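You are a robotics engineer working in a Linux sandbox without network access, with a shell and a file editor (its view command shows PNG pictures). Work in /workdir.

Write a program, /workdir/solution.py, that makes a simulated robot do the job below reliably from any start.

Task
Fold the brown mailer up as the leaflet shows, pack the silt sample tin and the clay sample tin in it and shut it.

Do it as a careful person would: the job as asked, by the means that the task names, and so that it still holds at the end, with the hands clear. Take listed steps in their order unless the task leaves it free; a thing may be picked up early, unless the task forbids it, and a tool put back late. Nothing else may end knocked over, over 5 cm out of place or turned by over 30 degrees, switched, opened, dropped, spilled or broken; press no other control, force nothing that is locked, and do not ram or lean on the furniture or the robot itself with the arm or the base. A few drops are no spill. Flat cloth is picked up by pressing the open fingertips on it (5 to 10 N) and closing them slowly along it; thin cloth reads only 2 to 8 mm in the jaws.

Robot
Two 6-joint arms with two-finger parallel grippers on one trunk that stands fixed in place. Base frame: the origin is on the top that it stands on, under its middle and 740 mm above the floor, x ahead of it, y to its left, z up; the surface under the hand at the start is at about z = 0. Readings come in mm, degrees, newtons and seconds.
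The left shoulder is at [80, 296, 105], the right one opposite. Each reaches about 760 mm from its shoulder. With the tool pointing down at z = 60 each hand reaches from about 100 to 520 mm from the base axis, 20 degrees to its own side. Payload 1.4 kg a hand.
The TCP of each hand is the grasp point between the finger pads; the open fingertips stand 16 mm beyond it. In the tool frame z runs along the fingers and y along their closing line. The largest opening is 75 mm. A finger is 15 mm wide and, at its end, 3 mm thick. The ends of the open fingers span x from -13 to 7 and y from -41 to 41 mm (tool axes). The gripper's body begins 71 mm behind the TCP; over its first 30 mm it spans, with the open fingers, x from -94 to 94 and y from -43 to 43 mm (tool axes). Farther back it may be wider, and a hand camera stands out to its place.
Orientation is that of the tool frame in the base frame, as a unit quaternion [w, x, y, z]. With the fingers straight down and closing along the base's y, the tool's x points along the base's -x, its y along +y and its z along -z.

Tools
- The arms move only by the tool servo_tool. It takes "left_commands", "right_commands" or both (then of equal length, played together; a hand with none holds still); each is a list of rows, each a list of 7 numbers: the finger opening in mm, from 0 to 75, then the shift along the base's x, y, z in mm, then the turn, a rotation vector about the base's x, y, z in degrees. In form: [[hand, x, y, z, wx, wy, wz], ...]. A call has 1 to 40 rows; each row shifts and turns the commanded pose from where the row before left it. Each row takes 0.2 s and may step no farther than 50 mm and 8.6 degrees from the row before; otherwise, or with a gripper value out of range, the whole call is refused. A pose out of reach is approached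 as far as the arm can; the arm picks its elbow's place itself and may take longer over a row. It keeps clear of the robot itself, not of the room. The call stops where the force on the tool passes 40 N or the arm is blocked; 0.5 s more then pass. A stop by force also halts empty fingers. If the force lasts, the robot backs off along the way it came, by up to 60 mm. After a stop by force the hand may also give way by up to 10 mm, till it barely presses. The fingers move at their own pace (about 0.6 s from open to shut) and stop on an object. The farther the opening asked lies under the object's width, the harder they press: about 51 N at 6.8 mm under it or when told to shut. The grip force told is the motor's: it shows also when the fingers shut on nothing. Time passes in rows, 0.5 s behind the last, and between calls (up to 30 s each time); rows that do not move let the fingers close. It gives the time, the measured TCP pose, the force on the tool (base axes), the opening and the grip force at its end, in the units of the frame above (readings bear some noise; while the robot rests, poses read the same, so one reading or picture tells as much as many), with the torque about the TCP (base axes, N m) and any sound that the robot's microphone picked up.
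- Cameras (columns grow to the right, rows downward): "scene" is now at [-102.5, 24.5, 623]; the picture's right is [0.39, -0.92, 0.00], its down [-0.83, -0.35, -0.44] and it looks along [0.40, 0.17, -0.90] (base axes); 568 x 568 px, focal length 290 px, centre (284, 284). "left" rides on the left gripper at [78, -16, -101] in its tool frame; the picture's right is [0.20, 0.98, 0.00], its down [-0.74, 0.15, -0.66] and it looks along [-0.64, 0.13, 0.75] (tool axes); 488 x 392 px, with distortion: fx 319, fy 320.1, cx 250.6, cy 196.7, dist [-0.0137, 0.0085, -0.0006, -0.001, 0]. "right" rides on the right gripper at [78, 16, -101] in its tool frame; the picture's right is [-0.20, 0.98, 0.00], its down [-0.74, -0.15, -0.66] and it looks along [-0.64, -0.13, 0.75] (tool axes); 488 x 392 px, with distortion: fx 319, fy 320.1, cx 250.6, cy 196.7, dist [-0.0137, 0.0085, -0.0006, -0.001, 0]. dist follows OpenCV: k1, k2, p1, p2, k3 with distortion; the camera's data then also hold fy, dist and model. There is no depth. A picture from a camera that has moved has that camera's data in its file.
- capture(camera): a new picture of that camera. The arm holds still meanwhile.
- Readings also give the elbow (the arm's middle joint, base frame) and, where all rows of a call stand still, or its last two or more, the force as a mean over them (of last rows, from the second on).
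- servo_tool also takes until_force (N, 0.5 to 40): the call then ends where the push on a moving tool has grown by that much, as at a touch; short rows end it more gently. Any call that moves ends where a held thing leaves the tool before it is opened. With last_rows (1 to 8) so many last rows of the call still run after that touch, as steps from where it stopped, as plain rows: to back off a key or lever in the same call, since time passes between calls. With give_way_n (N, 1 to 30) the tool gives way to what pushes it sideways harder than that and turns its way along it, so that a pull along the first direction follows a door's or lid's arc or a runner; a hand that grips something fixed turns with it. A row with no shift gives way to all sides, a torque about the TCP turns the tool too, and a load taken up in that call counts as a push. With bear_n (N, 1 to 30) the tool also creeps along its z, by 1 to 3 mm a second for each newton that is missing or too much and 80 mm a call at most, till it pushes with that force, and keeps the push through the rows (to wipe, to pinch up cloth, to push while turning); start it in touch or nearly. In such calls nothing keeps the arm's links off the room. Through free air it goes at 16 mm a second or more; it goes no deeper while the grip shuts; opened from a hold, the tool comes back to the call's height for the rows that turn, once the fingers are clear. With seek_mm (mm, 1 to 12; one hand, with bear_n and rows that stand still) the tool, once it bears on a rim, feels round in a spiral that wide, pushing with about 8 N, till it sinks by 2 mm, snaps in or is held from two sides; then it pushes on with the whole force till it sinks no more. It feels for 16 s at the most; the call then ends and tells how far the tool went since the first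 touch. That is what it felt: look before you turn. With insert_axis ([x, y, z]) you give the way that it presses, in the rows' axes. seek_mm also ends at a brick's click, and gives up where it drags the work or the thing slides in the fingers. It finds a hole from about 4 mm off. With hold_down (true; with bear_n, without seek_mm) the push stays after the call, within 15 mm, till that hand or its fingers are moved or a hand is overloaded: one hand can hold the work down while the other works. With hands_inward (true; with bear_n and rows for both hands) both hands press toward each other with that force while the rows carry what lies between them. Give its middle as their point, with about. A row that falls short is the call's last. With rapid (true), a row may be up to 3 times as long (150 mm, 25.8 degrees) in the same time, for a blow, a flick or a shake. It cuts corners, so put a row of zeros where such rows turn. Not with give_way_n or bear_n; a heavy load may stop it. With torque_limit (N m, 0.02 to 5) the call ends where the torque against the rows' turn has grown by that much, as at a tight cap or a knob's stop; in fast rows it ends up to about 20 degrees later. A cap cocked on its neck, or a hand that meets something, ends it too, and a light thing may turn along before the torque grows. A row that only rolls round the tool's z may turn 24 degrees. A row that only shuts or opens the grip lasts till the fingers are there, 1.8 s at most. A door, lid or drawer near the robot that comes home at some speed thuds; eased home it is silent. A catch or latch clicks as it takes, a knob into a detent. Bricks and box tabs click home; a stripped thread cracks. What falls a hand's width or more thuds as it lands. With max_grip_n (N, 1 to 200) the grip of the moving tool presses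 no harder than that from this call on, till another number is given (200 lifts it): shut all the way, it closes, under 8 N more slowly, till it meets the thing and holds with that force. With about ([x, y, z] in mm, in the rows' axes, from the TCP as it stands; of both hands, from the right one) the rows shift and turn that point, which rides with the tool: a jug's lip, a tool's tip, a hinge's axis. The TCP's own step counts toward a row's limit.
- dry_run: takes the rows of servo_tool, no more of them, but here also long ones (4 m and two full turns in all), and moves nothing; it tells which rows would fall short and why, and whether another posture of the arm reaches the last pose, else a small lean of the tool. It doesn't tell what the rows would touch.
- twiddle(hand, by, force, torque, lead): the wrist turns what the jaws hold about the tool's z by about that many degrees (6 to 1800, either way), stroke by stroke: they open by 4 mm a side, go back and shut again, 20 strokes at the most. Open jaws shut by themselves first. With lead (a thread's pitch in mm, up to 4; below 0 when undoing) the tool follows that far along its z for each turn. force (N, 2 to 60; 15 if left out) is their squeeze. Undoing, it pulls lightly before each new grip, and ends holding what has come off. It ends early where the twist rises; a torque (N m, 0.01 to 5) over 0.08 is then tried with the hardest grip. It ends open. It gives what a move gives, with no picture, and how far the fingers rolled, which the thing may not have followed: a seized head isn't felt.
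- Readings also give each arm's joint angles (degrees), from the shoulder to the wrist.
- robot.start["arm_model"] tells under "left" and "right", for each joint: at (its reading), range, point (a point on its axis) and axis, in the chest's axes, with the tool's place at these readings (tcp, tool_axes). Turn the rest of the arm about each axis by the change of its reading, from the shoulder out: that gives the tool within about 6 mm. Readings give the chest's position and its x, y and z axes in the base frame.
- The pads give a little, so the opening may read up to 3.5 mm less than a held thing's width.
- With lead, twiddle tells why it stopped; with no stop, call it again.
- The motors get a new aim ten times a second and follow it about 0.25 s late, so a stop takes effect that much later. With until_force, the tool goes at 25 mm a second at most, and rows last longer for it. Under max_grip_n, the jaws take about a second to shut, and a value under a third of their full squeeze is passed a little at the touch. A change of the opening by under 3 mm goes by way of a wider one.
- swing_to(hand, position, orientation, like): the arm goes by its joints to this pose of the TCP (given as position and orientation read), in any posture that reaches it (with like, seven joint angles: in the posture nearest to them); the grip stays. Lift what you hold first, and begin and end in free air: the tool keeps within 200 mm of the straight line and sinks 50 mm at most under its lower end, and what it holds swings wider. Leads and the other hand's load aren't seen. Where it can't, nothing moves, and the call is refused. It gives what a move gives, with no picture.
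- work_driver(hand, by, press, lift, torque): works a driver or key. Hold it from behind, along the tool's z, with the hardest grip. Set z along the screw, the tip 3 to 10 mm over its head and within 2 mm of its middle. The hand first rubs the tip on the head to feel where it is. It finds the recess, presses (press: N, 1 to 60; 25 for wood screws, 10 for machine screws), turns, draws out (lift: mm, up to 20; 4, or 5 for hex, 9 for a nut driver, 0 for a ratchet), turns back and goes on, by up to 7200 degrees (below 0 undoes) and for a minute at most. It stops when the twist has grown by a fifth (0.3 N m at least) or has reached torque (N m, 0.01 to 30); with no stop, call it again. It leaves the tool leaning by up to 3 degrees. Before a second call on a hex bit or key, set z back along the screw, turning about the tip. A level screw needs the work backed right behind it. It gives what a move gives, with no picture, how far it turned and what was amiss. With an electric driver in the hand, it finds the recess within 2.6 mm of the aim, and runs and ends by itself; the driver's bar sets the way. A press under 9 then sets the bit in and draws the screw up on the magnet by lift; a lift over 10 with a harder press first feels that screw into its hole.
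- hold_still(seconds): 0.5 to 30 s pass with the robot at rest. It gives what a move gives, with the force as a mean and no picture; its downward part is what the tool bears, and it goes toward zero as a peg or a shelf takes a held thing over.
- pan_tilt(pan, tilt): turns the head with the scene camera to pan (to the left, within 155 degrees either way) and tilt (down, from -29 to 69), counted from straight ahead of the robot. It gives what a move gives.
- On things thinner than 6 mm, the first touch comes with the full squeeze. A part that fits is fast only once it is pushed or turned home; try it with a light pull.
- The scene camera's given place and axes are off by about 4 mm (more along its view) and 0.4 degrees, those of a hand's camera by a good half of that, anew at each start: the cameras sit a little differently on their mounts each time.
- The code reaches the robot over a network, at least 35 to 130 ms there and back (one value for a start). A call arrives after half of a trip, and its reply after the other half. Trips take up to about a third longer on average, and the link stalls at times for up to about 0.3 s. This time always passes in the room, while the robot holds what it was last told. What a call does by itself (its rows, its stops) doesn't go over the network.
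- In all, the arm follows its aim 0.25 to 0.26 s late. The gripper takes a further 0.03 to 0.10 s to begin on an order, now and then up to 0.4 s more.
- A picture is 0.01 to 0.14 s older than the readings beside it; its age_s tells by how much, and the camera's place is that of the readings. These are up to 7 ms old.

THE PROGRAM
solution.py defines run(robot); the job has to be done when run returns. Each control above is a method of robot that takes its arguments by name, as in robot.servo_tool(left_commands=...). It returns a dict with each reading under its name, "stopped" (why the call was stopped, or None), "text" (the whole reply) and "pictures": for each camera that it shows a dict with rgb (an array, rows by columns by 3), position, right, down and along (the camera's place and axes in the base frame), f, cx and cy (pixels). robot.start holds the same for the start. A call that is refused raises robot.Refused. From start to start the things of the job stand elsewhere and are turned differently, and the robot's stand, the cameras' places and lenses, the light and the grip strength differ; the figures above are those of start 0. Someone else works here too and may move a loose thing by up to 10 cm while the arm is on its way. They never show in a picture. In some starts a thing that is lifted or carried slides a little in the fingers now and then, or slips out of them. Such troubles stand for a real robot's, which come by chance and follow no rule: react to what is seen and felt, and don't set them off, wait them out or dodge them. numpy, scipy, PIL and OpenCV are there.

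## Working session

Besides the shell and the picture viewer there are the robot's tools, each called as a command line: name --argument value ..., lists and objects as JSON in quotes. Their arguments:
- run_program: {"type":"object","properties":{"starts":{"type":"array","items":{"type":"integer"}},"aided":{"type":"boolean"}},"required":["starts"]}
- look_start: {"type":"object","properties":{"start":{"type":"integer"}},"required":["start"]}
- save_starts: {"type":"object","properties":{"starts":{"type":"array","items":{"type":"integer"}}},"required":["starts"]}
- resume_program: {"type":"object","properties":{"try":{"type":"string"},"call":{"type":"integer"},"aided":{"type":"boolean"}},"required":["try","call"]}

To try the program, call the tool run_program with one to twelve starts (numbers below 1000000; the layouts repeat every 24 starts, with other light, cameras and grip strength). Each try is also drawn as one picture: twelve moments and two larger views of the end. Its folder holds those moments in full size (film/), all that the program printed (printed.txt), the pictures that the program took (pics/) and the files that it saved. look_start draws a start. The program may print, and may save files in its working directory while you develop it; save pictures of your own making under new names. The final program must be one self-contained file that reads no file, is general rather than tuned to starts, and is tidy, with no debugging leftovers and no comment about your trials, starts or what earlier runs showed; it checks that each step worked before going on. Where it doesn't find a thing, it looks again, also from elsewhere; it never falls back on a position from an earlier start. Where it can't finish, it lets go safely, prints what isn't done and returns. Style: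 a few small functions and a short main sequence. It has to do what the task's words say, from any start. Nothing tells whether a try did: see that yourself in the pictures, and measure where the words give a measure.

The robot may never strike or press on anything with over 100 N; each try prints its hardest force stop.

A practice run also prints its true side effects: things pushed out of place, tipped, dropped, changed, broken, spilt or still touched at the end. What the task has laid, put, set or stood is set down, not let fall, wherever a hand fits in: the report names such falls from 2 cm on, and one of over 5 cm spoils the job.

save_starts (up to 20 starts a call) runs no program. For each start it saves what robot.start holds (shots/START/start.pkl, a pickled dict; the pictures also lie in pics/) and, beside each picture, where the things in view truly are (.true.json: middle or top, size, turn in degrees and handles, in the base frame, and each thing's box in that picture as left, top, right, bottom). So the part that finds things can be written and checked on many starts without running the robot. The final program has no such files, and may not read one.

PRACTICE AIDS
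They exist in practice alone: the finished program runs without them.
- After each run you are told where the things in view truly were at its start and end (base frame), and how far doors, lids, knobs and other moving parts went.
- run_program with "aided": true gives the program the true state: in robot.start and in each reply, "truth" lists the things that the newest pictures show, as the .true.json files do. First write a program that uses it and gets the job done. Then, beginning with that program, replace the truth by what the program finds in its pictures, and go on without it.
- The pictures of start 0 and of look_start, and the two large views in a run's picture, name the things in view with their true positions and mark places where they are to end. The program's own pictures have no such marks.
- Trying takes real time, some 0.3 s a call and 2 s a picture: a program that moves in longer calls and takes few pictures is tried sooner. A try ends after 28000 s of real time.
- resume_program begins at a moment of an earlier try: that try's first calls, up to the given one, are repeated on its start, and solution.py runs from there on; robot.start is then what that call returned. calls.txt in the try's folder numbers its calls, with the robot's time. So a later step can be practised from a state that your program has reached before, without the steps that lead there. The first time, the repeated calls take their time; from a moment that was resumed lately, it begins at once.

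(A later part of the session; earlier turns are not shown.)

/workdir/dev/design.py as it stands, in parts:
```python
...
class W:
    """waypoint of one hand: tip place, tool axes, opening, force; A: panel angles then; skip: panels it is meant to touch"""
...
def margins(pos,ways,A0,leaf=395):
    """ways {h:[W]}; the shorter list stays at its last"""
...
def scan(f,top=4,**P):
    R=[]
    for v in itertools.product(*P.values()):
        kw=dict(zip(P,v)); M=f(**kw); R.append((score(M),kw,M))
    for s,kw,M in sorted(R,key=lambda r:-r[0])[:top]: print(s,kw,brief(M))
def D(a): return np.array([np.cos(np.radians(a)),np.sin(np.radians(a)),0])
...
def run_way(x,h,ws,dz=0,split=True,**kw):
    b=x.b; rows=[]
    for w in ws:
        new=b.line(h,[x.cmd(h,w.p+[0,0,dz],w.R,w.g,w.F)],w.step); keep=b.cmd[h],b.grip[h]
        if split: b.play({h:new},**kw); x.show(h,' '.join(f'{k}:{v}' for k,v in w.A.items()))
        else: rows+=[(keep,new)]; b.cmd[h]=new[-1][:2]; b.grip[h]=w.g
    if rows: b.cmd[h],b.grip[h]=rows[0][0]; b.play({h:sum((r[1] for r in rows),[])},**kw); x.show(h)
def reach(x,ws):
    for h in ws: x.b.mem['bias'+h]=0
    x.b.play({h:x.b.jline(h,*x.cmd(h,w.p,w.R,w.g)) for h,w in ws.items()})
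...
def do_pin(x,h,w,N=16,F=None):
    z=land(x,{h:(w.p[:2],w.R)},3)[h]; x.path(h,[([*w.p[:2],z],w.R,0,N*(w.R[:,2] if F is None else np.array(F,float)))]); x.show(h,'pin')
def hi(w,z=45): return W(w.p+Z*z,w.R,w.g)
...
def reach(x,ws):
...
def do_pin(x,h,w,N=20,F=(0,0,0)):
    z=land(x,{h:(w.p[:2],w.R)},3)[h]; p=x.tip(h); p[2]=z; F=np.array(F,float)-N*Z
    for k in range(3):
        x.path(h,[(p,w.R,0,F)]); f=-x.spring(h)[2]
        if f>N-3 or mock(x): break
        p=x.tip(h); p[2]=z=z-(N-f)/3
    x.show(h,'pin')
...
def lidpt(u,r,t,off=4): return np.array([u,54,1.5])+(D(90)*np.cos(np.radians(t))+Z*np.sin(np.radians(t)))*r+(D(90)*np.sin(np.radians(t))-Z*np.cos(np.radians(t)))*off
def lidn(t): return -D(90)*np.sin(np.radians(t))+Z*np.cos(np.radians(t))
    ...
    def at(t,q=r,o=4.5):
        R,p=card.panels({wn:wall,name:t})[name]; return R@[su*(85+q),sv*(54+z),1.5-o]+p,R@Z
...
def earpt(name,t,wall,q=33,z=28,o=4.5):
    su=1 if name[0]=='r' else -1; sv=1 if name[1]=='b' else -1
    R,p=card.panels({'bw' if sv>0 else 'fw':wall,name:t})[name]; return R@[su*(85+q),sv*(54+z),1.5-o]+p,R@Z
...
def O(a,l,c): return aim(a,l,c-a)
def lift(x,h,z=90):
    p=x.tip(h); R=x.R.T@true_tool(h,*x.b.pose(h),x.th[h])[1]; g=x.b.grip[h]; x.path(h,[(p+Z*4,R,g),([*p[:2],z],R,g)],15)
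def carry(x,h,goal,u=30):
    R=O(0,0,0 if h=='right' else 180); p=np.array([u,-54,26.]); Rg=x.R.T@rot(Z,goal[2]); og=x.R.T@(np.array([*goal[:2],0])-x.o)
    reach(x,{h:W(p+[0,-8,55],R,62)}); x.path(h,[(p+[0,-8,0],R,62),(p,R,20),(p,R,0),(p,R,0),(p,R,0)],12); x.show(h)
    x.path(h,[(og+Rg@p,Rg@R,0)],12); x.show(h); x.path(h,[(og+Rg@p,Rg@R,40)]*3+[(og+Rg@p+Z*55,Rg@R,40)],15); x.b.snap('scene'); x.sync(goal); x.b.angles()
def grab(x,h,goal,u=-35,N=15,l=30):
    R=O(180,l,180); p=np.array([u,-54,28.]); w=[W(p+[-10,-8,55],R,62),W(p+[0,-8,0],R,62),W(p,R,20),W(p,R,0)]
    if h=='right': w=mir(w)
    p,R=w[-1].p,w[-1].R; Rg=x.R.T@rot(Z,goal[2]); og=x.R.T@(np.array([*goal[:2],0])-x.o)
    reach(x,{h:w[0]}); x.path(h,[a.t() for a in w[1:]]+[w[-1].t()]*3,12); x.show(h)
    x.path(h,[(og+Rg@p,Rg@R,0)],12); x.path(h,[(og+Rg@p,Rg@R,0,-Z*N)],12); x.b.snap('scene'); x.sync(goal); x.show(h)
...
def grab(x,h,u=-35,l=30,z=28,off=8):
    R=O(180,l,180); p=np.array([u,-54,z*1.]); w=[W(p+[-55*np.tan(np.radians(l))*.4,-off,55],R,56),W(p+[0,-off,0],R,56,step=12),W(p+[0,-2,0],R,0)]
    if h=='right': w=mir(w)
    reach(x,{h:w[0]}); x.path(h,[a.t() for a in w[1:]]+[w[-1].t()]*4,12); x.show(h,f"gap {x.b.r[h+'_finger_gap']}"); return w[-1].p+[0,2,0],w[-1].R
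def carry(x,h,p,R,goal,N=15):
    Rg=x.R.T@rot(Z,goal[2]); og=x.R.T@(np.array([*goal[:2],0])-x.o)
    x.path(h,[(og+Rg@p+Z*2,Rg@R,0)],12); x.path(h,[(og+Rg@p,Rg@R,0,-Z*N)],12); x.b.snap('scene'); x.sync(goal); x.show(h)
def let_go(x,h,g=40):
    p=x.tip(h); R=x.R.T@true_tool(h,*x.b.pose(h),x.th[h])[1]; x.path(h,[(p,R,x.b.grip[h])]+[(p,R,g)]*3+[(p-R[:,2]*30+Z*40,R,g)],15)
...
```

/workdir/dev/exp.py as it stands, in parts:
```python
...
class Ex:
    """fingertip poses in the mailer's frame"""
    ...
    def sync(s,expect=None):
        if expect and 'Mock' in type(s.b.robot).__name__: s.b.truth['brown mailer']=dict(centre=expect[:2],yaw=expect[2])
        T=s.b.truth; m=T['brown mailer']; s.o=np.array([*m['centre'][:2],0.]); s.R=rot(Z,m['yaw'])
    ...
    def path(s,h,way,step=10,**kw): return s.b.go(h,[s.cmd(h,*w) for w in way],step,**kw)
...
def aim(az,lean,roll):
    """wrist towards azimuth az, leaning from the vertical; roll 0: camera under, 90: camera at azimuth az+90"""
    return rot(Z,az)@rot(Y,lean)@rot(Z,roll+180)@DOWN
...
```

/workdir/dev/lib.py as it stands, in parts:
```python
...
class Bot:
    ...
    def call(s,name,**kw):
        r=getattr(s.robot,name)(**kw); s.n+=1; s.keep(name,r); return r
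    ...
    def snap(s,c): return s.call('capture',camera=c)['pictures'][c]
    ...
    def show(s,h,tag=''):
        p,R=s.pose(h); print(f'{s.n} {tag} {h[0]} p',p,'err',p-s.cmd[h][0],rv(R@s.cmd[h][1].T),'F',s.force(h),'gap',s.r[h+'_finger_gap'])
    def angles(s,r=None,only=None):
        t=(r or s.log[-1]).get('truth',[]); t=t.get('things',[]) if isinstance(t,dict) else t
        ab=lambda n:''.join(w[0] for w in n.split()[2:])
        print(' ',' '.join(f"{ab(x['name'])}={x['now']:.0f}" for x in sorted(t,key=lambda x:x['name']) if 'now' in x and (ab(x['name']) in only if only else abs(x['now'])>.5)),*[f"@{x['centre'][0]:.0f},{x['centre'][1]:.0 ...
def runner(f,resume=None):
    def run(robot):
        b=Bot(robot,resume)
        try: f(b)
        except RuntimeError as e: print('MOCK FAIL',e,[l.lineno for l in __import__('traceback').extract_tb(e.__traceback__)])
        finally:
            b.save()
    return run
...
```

resume_program --try "052_start18" --call 254 --aided true

```text
start 18: the program ran to its end; ended at 604 s after 7 calls; force stops 1, the hardest at 44 N; side effects: mailer front is still touched; mailer right roll is still touched; mailer right inner is still touched; picture: runs/054_start18/film.png
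truly, at the start (base frame, mm): brown mailer middle [149.0, 2.0, 2.0], turned -61.0 degrees; silt sample tin middle [273.0, 283.0, 12.0], turned -64.0 degrees; brown mailer inside top [152.0, 4.0, 3.0], turned -61.0 degrees; clay sample tin middle [274.0, -199.0, 12.0], turned -17.0 degrees; brown mailer tuck flap middle [357.0, 117.0, 2.0], turned to -0.0 degrees (shut 90.0, open 0.0); brown mailer left lid wing middle [244.0, 165.0, 2.0], turned to 0.0 degrees (shut 90.0, open 0.0); brown mailer right inner wall middle [234.0, -153.0, 2.0], turned to 0.0 degrees (shut 90.0, open 0.0); brown mailer lid middle [290.0, 80.0, 2.0], turned to -0.0 degrees (shut 90.0, open 0.0); brown mailer right wall top middle [220.0, -126.0, 2.0], turned to 0.0 degrees (shut 90.0, open 0.0); mailer leaflet middle [522.0, 22.0, 133.0], turned -93.0 degrees; brown mailer right back ear middle [271.0, -54.0, 2.0], turned to 0.0 degrees (shut 90.0, open 0.0); brown mailer right outer wall middle [205.0, -99.0, 2.0], turned to -0.0 degrees (shut 90.0, open 0.0); brown mailer left back ear middle [167.0, 136.0, 2.0], turned to 0.0 degrees (shut 90.0, open 0.0); brown mailer right lid wing middle [338.0, -5.0, 2.0], turned to 0.0 degrees (shut 90.0, open 0.0); brown mailer back wall middle [220.0, 42.0, 2.0], turned to -0.0 degrees (shut 90.0, open 0.0); brown mailer right front ear middle [131.0, -131.0, 2.0], turned to -0.0 degrees (shut 90.0, open 0.0)
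truly, at the end (base frame, mm): brown mailer middle [217.0, -6.0, 2.0], turned -60.0 degrees; brown mailer inside top [220.0, -4.0, 3.0], turned -60.0 degrees; clay sample tin middle [334.0, -427.0, 12.0], turned -80.0 degrees; brown mailer right wall top middle [260.0, -80.0, 59.0], turned to 54.3 degrees (shut 90.0, open 0.0); brown mailer right inner wall middle [247.0, -59.0, 76.0], turned to 2.1 degrees (shut 90.0, open 0.0); brown mailer front wall middle [170.0, -33.0, 29.0], turned to 90.3 degrees (shut 90.0, open 0.0); brown mailer right outer wall middle [261.0, -83.0, 29.0], turned to 89.6 degrees (shut 90.0, open 0.0); brown mailer right front ear middle [231.0, -92.0, 28.0], turned to 99.3 degrees (shut 90.0, open 0.0); brown mailer left front ear middle [115.0, 60.0, 28.0], turned to 0.0 degrees (shut 90.0, open 0.0); brown mailer right back ear middle [291.0, -60.0, 32.0], turned to 93.9 degrees (shut 90.0, open 0.0); brown mailer right lid wing middle [325.0, -53.0, 109.0], turned to 26.6 degrees (shut 90.0, open 0.0); brown mailer left outer wall middle [158.0, 94.0, 2.0], turned to 0.2 degrees (shut 90.0, open 0.0); brown mailer left wall top middle [143.0, 121.0, 2.0], turned to -0.8 degrees (shut 90.0, open 0.0); brown mailer back wall middle [269.0, 24.0, 28.0], turned to 76.9 degrees (shut 90.0, open 0.0); brown mailer lid middle [284.0, 33.0, 106.0], turned to 0.3 degrees (shut 90.0, open 0.0); brown mailer left inner wall middle [127.0, 147.0, 2.0], turned to 0.7 degrees (shut 90.0, open 0.0)
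truly, parts that move: brown mailer tuck flap turns from 90 (shut) to 0 (open) degrees: -0 at the start, -0 to -0 on the way, -0 at the end; brown mailer left lid wing turns from 90 (shut) to 0 (open) degrees: 0 at the start, 0 to 0 on the way, 0 at the end; brown mailer right inner wall turns from 90 (shut) to 0 (open) degrees: 0 at the start, -0.1 to 10.1 on the way, 2.1 at the end; brown mailer lid turns from 90 (shut) to 0 (open) degrees: -0 at the start, -0 to 0.3 on the way, 0.3 at the end; brown mailer right wall top turns from 90 (shut) to 0 (open) degrees: 0 at the start, 0 to 63.1 on the way, 54.3 at the end; brown mailer right back ear turns from 90 (shut) to 0 (open) degrees: 0 at the start, 0 to 98.8 on the way, 93.9 at the end; brown mailer right outer wall turns from 90 (shut) to 0 (open) degrees: -0 at the start, -0 to 91.3 on the way, 89.6 at the end; brown mailer left back ear turns from 90 (shut) to 0 (open) degrees: 0 at the start, 0 to 0 on the way, 0 at the end
256  r [104.9 -16.   76.4] F [ -2.5   8.9 -15. ]  bw=76 rbe=89 rfe=89 riw=4 row=88 rwt=5 @214,-9,2 -61 t0
257 row:90 rwt:35 riw:0 r [101.3 -13.1  74.5] F [ -2.    7.7 -13.3]  bw=76 rbe=91 rfe=92 riw=10 row=91 rwt=21 @214,-9,2 -61 t0
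258 row:90 rwt:65 riw:0 r [100.1 -10.9  68.5] F [ -0.6   4.8 -12.2]  bw=76 rbe=94 rfe=93 riw=8 row=91 rwt=47 @214,-9,2 -61 t0
259 row:90 rwt:90 riw:10 r [103.4  -9.8  61. ] F [ -0.8   8.1 -22. ]  bw=76 rbe=96 rfe=97 riw=2 row=91 rwt=55 @214,-9,2 -61 t0
260 row:90 rwt:90 riw:35 r [101.9  -6.5  58.1] F [ -2.2  16.5 -34.7]  bw=77 rbe=99 rfe=113 riw=2 row=91 rwt=63 @214,-9,2 -61 t0
   ! 261 stopped in row 3 (right hand): the force on the tool passed its limit at 44 N (the readings are from after the stop); the commanded pose is now the measured one ['stopped in row 3 (right hand): the force on the tool passed its limit at 44 N (the readings are from after the stop); the commanded pose is now the measured one']
MOCK FAIL blocked [84, 5, 44, 54]
```

```bash
cd /workdir; cat > solution.py <<'E'
import sys; sys.path.insert(0,'/workdir/dev')
from design import *
def main(b):
    x=Ex(b); h='right'; x.only=['fw','rfe','lfe']
    R=aim(-90,15,90); c=np.array([-25,-54,1.5]); rad=lambda t:-Y*np.cos(np.radians(t))+Z*np.sin(np.radians(t)); at=lambda t,r=44:c+rad(t)*r+rad(t-90)*3.5
    x.path(h,[(at(115),R),(at(125),R)],4); x.show(h)
    for t,F in ((135,4),(140,8),(145,14),(150,20),(152,26)): x.path(h,[(at(t),R,0,rad(t+90)*F)],2); x.show(h)
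    b.call('hold_still',seconds=15); x.show(h); x.path(h,[(at(t,48),R) for t in (140,120,100)]+[(at(90,75),R)],6); x.show(h)
run=runner(main,('045_start18',145))
E
python3 dev/mock.py 045_start18 145
```

```text
  MOCK call 149 {'both': (6.5, 4)}
  MOCK call 150 {'both': (5.9, 3)}
  MOCK call 151 {'both': (5.9, 0)}
  MOCK call 153 {'both': (5.7, 1)} 
mock time 13 calls 153
```

resume_program --try "045_start18" --call 145 --aided true

```text
start 18: the program ran to its end; ended at 328 s after 8 calls; force stops 0; side effects: mailer is still touched; picture: runs/055_start18/film.png
truly, at the start (base frame, mm): brown mailer middle [149.0, 2.0, 2.0], turned -61.0 degrees; silt sample tin middle [273.0, 283.0, 12.0], turned -64.0 degrees; brown mailer inside top [152.0, 4.0, 3.0], turned -61.0 degrees; clay sample tin middle [274.0, -199.0, 12.0], turned -17.0 degrees; brown mailer tuck flap middle [357.0, 117.0, 2.0], turned to -0.0 degrees (shut 90.0, open 0.0); brown mailer left lid wing middle [244.0, 165.0, 2.0], turned to 0.0 degrees (shut 90.0, open 0.0); brown mailer right inner wall middle [234.0, -153.0, 2.0], turned to 0.0 degrees (shut 90.0, open 0.0); brown mailer lid middle [290.0, 80.0, 2.0], turned to -0.0 degrees (shut 90.0, open 0.0); brown mailer right wall top middle [220.0, -126.0, 2.0], turned to 0.0 degrees (shut 90.0, open 0.0); mailer leaflet middle [522.0, 22.0, 133.0], turned -93.0 degrees; brown mailer right back ear middle [271.0, -54.0, 2.0], turned to 0.0 degrees (shut 90.0, open 0.0); brown mailer right outer wall middle [205.0, -99.0, 2.0], turned to -0.0 degrees (shut 90.0, open 0.0); brown mailer left back ear middle [167.0, 136.0, 2.0], turned to 0.0 degrees (shut 90.0, open 0.0); brown mailer right lid wing middle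 [338.0, -5.0, 2.0], turned to 0.0 degrees (shut 90.0, open 0.0); brown mailer back wall middle [220.0, 42.0, 2.0], turned to -0.0 degrees (shut 90.0, open 0.0); brown mailer right front ear middle [131.0, -131.0, 2.0], turned to -0.0 degrees (shut 90.0, open 0.0)
truly, at the end (base frame, mm): brown mailer middle [194.0, 30.0, 2.0], turned -90.0 degrees; brown mailer inside top [198.0, 30.0, 3.0], turned -90.0 degrees; brown mailer front wall middle [140.0, 30.0, 29.0], turned to 90.6 degrees (shut 90.0, open 0.0); brown mailer back wall middle [268.0, 29.0, 21.0], turned to 43.5 degrees (shut 90.0, open 0.0); brown mailer left outer wall middle [194.0, 146.0, 2.0], turned to 0.1 degrees (shut 90.0, open 0.0); brown mailer left back ear middle [267.0, 138.0, 20.0], turned to 0.1 degrees (shut 90.0, open 0.0); brown mailer left front ear middle [131.0, 137.0, 28.0], turned to -25.3 degrees (shut 90.0, open 0.0); brown mailer left wall top middle [195.0, 177.0, 2.0], turned to -0.0 degrees (shut 90.0, open 0.0); brown mailer left inner wall middle [195.0, 207.0, 2.0], turned to -0.0 degrees (shut 90.0, open 0.0); brown mailer lid middle [325.0, 29.0, 76.0], turned to 0.4 degrees (shut 90.0, open 0.0); brown mailer left lid wing middle [321.0, 125.0, 82.0], turned to 21.7 degrees (shut 90.0, open 0.0); brown mailer right front ear middle [129.0, -76.0, 28.0], turned to -25.3 degrees (shut 90.0, open 0.0); brown mailer right outer wall middle [193.0, -86.0, 2.0], turned to 0.0 degrees (shut 90.0, open 0.0); brown mailer right wall top middle [193.0, -117.0, 2.0], turned to -0.1 degrees (shut 90.0, open 0.0); brown mailer tuck flap middle [376.0, 29.0, 132.0], turned to 13.8 degrees (shut 90.0, open 0.0); brown mailer right inner wall middle [193.0, -147.0, 2.0], turned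 to 0.0 degrees (shut 90.0, open 0.0)
truly, parts that move: brown mailer tuck flap turns from 90 (shut) to 0 (open) degrees: -0 at the start, -0 to 38.5 on the way, 13.8 at the end; brown mailer left lid wing turns from 90 (shut) to 0 (open) degrees: 0 at the start, 0 to 50.3 on the way, 21.7 at the end; brown mailer right inner wall turns from 90 (shut) to 0 (open) degrees: 0 at the start, 0 to 0.1 on the way, 0 at the end; brown mailer lid turns from 90 (shut) to 0 (open) degrees: -0 at the start, -0.1 to 13.1 on the way, 0.4 at the end; brown mailer right wall top turns from 90 (shut) to 0 (open) degrees: 0 at the start, -0.1 to 0 on the way, -0.1 at the end; brown mailer right back ear turns from 90 (shut) to 0 (open) degrees: 0 at the start, 0 to 0.1 on the way, 0.1 at the end; brown mailer right outer wall turns from 90 (shut) to 0 (open) degrees: -0 at the start, -0 to 0.1 on the way, 0 at the end; brown mailer left back ear turns from 90 (shut) to 0 (open) degrees: 0 at the start, 0 to 0.1 on the way, 0.1 at the end
146  r [-24.9 -40.   37.2] F [-0.5  4.1  2.5]  fw=112 lfe=0 rfe=0 @193,30,2 -90 t0
147  r [-24.2 -30.2  31.8] F [-1.   4.8  2.5]  fw=129 lfe=0 rfe=0 @193,30,2 -90 t0
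148  r [-24.  -26.7  29. ] F [-1.   6.6 -0.2]  fw=135 lfe=-1 rfe=-1 @193,30,2 -90 t0
149  r [-23.7 -24.2  26.1] F [-1.4  9.4 -5.5]  fw=140 lfe=-10 rfe=-10 @193,30,2 -90 t0
150  r [-23.7 -21.3  22.6] F [ -1.7  10.9 -11.1]  fw=146 lfe=-24 rfe=-24 @193,30,2 -90 t0
151  r [-23.5 -20.1  20.7] F [ -1.6  12.4 -15.8]  fw=148 lfe=-30 rfe=-30 @194,30,2 -90 t0
152  r [-23.4 -18.6  19.1] F [ -1.4  10.9 -12.1]  fw=152 lfe=-48 rfe=-48 @194,30,2 -90 t0
153  r [-25.9 -60.9  71. ] F [-1.2  0.3  9.4]  fw=91 lfe=-25 rfe=-25 @194,30,2 -90 t0
```

```bash
cd /workdir; cat >> dev/design.py <<'E'
PARK=[20,0,80,70,90,0]
def ear(name,ts,O0,O1,wall=88,F=(2,3),q=36,z=22,res=None,into=(30,0,30),out=(0,0,50),gap=14):
    def R(t):
        a,l,c=(np.interp(t,[ts[0],ts[-1]],[i,j]) for i,j in zip(O0,O1)); return aim(a,l,c-a)
    at=lambda t,o=4.5:earpt(name,t,wall,q,z,o); k=(name,); t0=ts[0]; res=res or ts[-1]*.58
    w=[W(at(t0,gap+6)[0]+into,R(t0),A={name:t0}),W(at(t0,gap)[0],R(t0),step=12)]
    w+=[W(at(t)[0],R(t),0,at(t)[1]*F[t>=ts[-1]],{name:t},k,5) for t in ts]
    return w+[W(at(t)[0],R(ts[-1]),A={name:max(t,res)},skip=k,step=8) for t in((ts[-1]+res)/2,res-14)]+[W(at(res-14)[0]+out,R(ts[-1]),step=15)]
def lidway(az=5,l0=3,l1=5,s0=25,s1=18,roll=180,u=76,t0=44,h=14):
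    L=148; R=lambda t:rot(Y,np.interp(t,[90,130],[s0,s1]))@aim(90-az,np.interp(t,[46,100],[l0,l1]),roll); A=lambda t:{'bw':t}; k=('l','rlw','bw'); e=lambda t,o=5:lidpt(u,L,t,0)-Z*h+D(90)*o
    w=[W(e(t0,25)+[45,0,20],R(0),A=A(t0)),W(e(t0,20),R(0),step=12)]
    w+=[W(e(t),R(t),0,lidn(t)*f,A(t),k,6) for t,f in((t0,0),(65,1.5),(85,2.5))]
    w+=[W(lidpt(uu,q,t,4),R(t),0,lidn(t)*f,A(t),k,s) for t,q,uu,f,s in((100,126,u-5,2.5,6),(120,100,u-15,3,6),(128,70,u-20,3,6),(131,46,u-20,4,6),(141,46,u-20,10,2),(152,46,u-20,18,2))]
    return w+[W(lidpt(uu,q,t,5),R(t),A=A(max(t,90)),skip=k,step=8) for t,q,uu in((135,50,u-20),(122,100,u-10),(102,126,u),(78,135,u+3))]+[W(lidpt(145,135,78),R(72),step=15)]
def move_tin(x,h,c,to):
    T=lambda p:x.R.T@(np.array(p,float)-x.o); R=x.R.T@O(0,0,180)
    reach(x,{h:W(T([*c,60]),R,75)}); x.path(h,[(T([*c,8]),R,75)]+[(T([*c,8]),R,0)]*4+[(T([*c,30]),R,0),(T([*to,30]),R,0),(T([*to,8]),R,0)]+[(T([*to,8]),R,75)]*3+[(T([*to,70]),R,75)],15)
E
cat > /tmp/s.py <<'E'
import sys; sys.path.insert(0,'/workdir/dev')
from design import *
A={'bw':44,'rlw':27,'llw':22,'fw':90,'tf':14,'rfe':-25,'lfe':-25}
def g(s1,l1): return margins((160,10,-90),{'right':lidway(s1=s1,l1=l1),'left':[W([-155,10,3],aim(180,20,90))]},A)
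scan(g,s1=(10,25),l1=(5,20))
A.update(bw=90,rbe=-25,lbe=-25); pos=(160,10,-90)
def T(w):
    for a in w: a.skip+=('rfe','rbe')
    return w
def g(a,l,c): return margins(pos,{'right':T(ear('rbe',(-28,10,50,90),(a,l,c),(-15,45,c),out=(30,0,30)))},A)
scan(g,top=3,a=(10,30),l=(30,45),c=(-130,-110))
def g(a,l,c): return margins(pos,{'right':T(ear('rbe',(48,80,110,148),(a,l,c),(a,l,c),out=(30,-10,30)))},A)
scan(g,top=3,a=(-65,-45),l=(25,35),c=(20,40))
A['rbe']=88
def g(a,l,c,c1): return margins(pos,{'right':T(ear('rfe',(-28,10,50,100,148),(a,l,c),(25,22,c1),into=(20,0,40)))},A)
scan(g,top=3,a=(-45,0),l=(10,22),c=(-70,45,90),c1=(-20,45))
E
python3 /tmp/s.py | sed "s/'//g"
```

```text
-3 {s1: 10, l1: 5} jr=(17,15,3) cr=(6,4,tf,[6,7,-10]) leaf=(-3,0) cl=(20,0,liw,[0,7,-10])
-3 {s1: 10, l1: 20} jr=(12,15,3) cr=(7,3,tf,[6,7,-10]) leaf=(-3,0) cl=(20,0,liw,[0,7,-10])
-3 {s1: 25, l1: 5} jr=(17,15,3) cr=(6,4,tf,[6,7,-10]) leaf=(-3,0) cl=(20,0,liw,[0,7,-10])
-3 {s1: 25, l1: 20} jr=(12,15,3) cr=(7,3,tf,[6,7,-10]) leaf=(-3,0) cl=(20,0,liw,[0,7,-10])
10 {a: 10, l: 30, c: -130} jr=(9,6,2) cr=(5,5,rlw,[-1,43,-62]) sr=(19,5)
10 {a: 10, l: 45, c: -130} jr=(9,6,2) cr=(5,5,rlw,[-1,43,-62]) sr=(19,5)
10 {a: 30, l: 30, c: -130} jr=(9,6,2) cr=(5,5,rlw,[-1,43,-62]) sr=(19,5)
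14 {a: -45, l: 35, c: 40} jr=(18,1,2) cr=(7,1,rlw,[-10,-43,-62])
12 {a: -65, l: 35, c: 20} cr=(6,1,rlw,[-10,-43,-62]) sr=(22,8)
4 {a: -45, l: 35, c: 20} jr=(21,1,2) cr=(2,1,rlw,[-27,-43,-62]) sr=(20,8)
2 {a: -45, l: 10, c: -70, c1: 45} cr=(1,6,fw,[-27,7,-10]) arm=(10,7,right,tf) sr=(17,4)
2 {a: -45, l: 22, c: -70, c1: 45} cr=(1,6,fw,[-27,7,-10]) arm=(10,7,right,tf) sr=(4,4)
2 {a: -45, l: 22, c: 90, c1: 45} jr=(22,3,2) cr=(1,6,fw,[-27,7,-10]) arm=(10,7,right,tf) sr=(17,1)
```

```bash
cd /workdir; cat > solution.py <<'E'
import sys; sys.path.insert(0,'/workdir/dev')
from design import *
def stroke(x,h,ws,hold=10,k=3):
    reach(x,{h:ws[0]}); run_way(x,h,ws[1:-k-2],0,False); run_way(x,h,ws[-k-2:-k]); x.b.call('hold_still',seconds=hold); x.show(h); run_way(x,h,ws[-k:],0,False)
def main(b):
    x=Ex(b); h='right'; x.only=['fw','bw','l','rfe','rbe']
    lift(x,'left',75); move_tin(x,h,(274,-199),(330,-420)); reach(x,{'left':PARK})
    p,R=grab(x,h,-25,0,off=0); carry(x,h,p,R,(162,10,-90),5); let_go(x,h); reach(x,{h:PARK}); b.snap('scene'); x.sync()
    pin=W([-155,10,3],aim(180,20,90)); reach(x,{'left':hi(pin)}); do_pin(x,'left',pin,24,(0,2,0)); x.sync()
    stroke(x,h,lidway(),12,5); b.snap('scene'); x.sync()
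    stroke(x,h,ear('rbe',(-28,10,50,90),(15,40,-120),(-10,42,-120),out=(30,0,30)),1)
    stroke(x,h,ear('rbe',(48,80,110,145),(-45,35,40),(-45,35,40),out=(30,-10,30)))
    stroke(x,h,ear('rfe',(-28,10,50,80,110,143),(-45,10,-60),(25,25,15),into=(20,0,40))); b.snap('scene'); b.angles()
run=runner(main,('055_start18',153))
E
python3 dev/mock.py 055_start18 153
```

```text
 
mock time 102 calls 197
```

```bash
cd /workdir; cat solution.py; wc -l dev/*.py
```

```text
import sys; sys.path.insert(0,'/workdir/dev')
from design import *
def stroke(x,h,ws,hold=10,k=3):
    reach(x,{h:ws[0]}); run_way(x,h,ws[1:-k-2],0,False); run_way(x,h,ws[-k-2:-k]); x.b.call('hold_still',seconds=hold); x.show(h); run_way(x,h,ws[-k:],0,False)
def main(b):
    x=Ex(b); h='right'; x.only=['fw','bw','l','rfe','rbe']
    lift(x,'left',75); move_tin(x,h,(274,-199),(330,-420)); reach(x,{'left':PARK})
    p,R=grab(x,h,-25,0,off=0); carry(x,h,p,R,(162,10,-90),5); let_go(x,h); reach(x,{h:PARK}); b.snap('scene'); x.sync()
    pin=W([-155,10,3],aim(180,20,90)); reach(x,{'left':hi(pin)}); do_pin(x,'left',pin,24,(0,2,0)); x.sync()
    stroke(x,h,lidway(),12,5); b.snap('scene'); x.sync()
    stroke(x,h,ear('rbe',(-28,10,50,90),(15,40,-120),(-10,42,-120),out=(30,0,30)),1)
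    stroke(x,h,ear('rbe',(48,80,110,145),(-45,35,40),(-45,35,40),out=(30,-10,30)))
    stroke(x,h,ear('rfe',(-28,10,50,80,110,143),(-45,10,-60),(25,25,15),into=(20,0,40))); b.snap('scene'); b.angles()
run=runner(main,('055_start18',153))
   28 dev/cal.py
   31 dev/cam.py
   42 dev/card.py
   54 dev/coll.py
  291 dev/design.py
   33 dev/errfit.py
  171 dev/exp.py
   52 dev/flat.py
    7 dev/hist.py
   43 dev/kin.py
   89 dev/lib.py
   41 dev/mock.py
   21 dev/mont.py
   15 dev/topmap.py
  918 total
```

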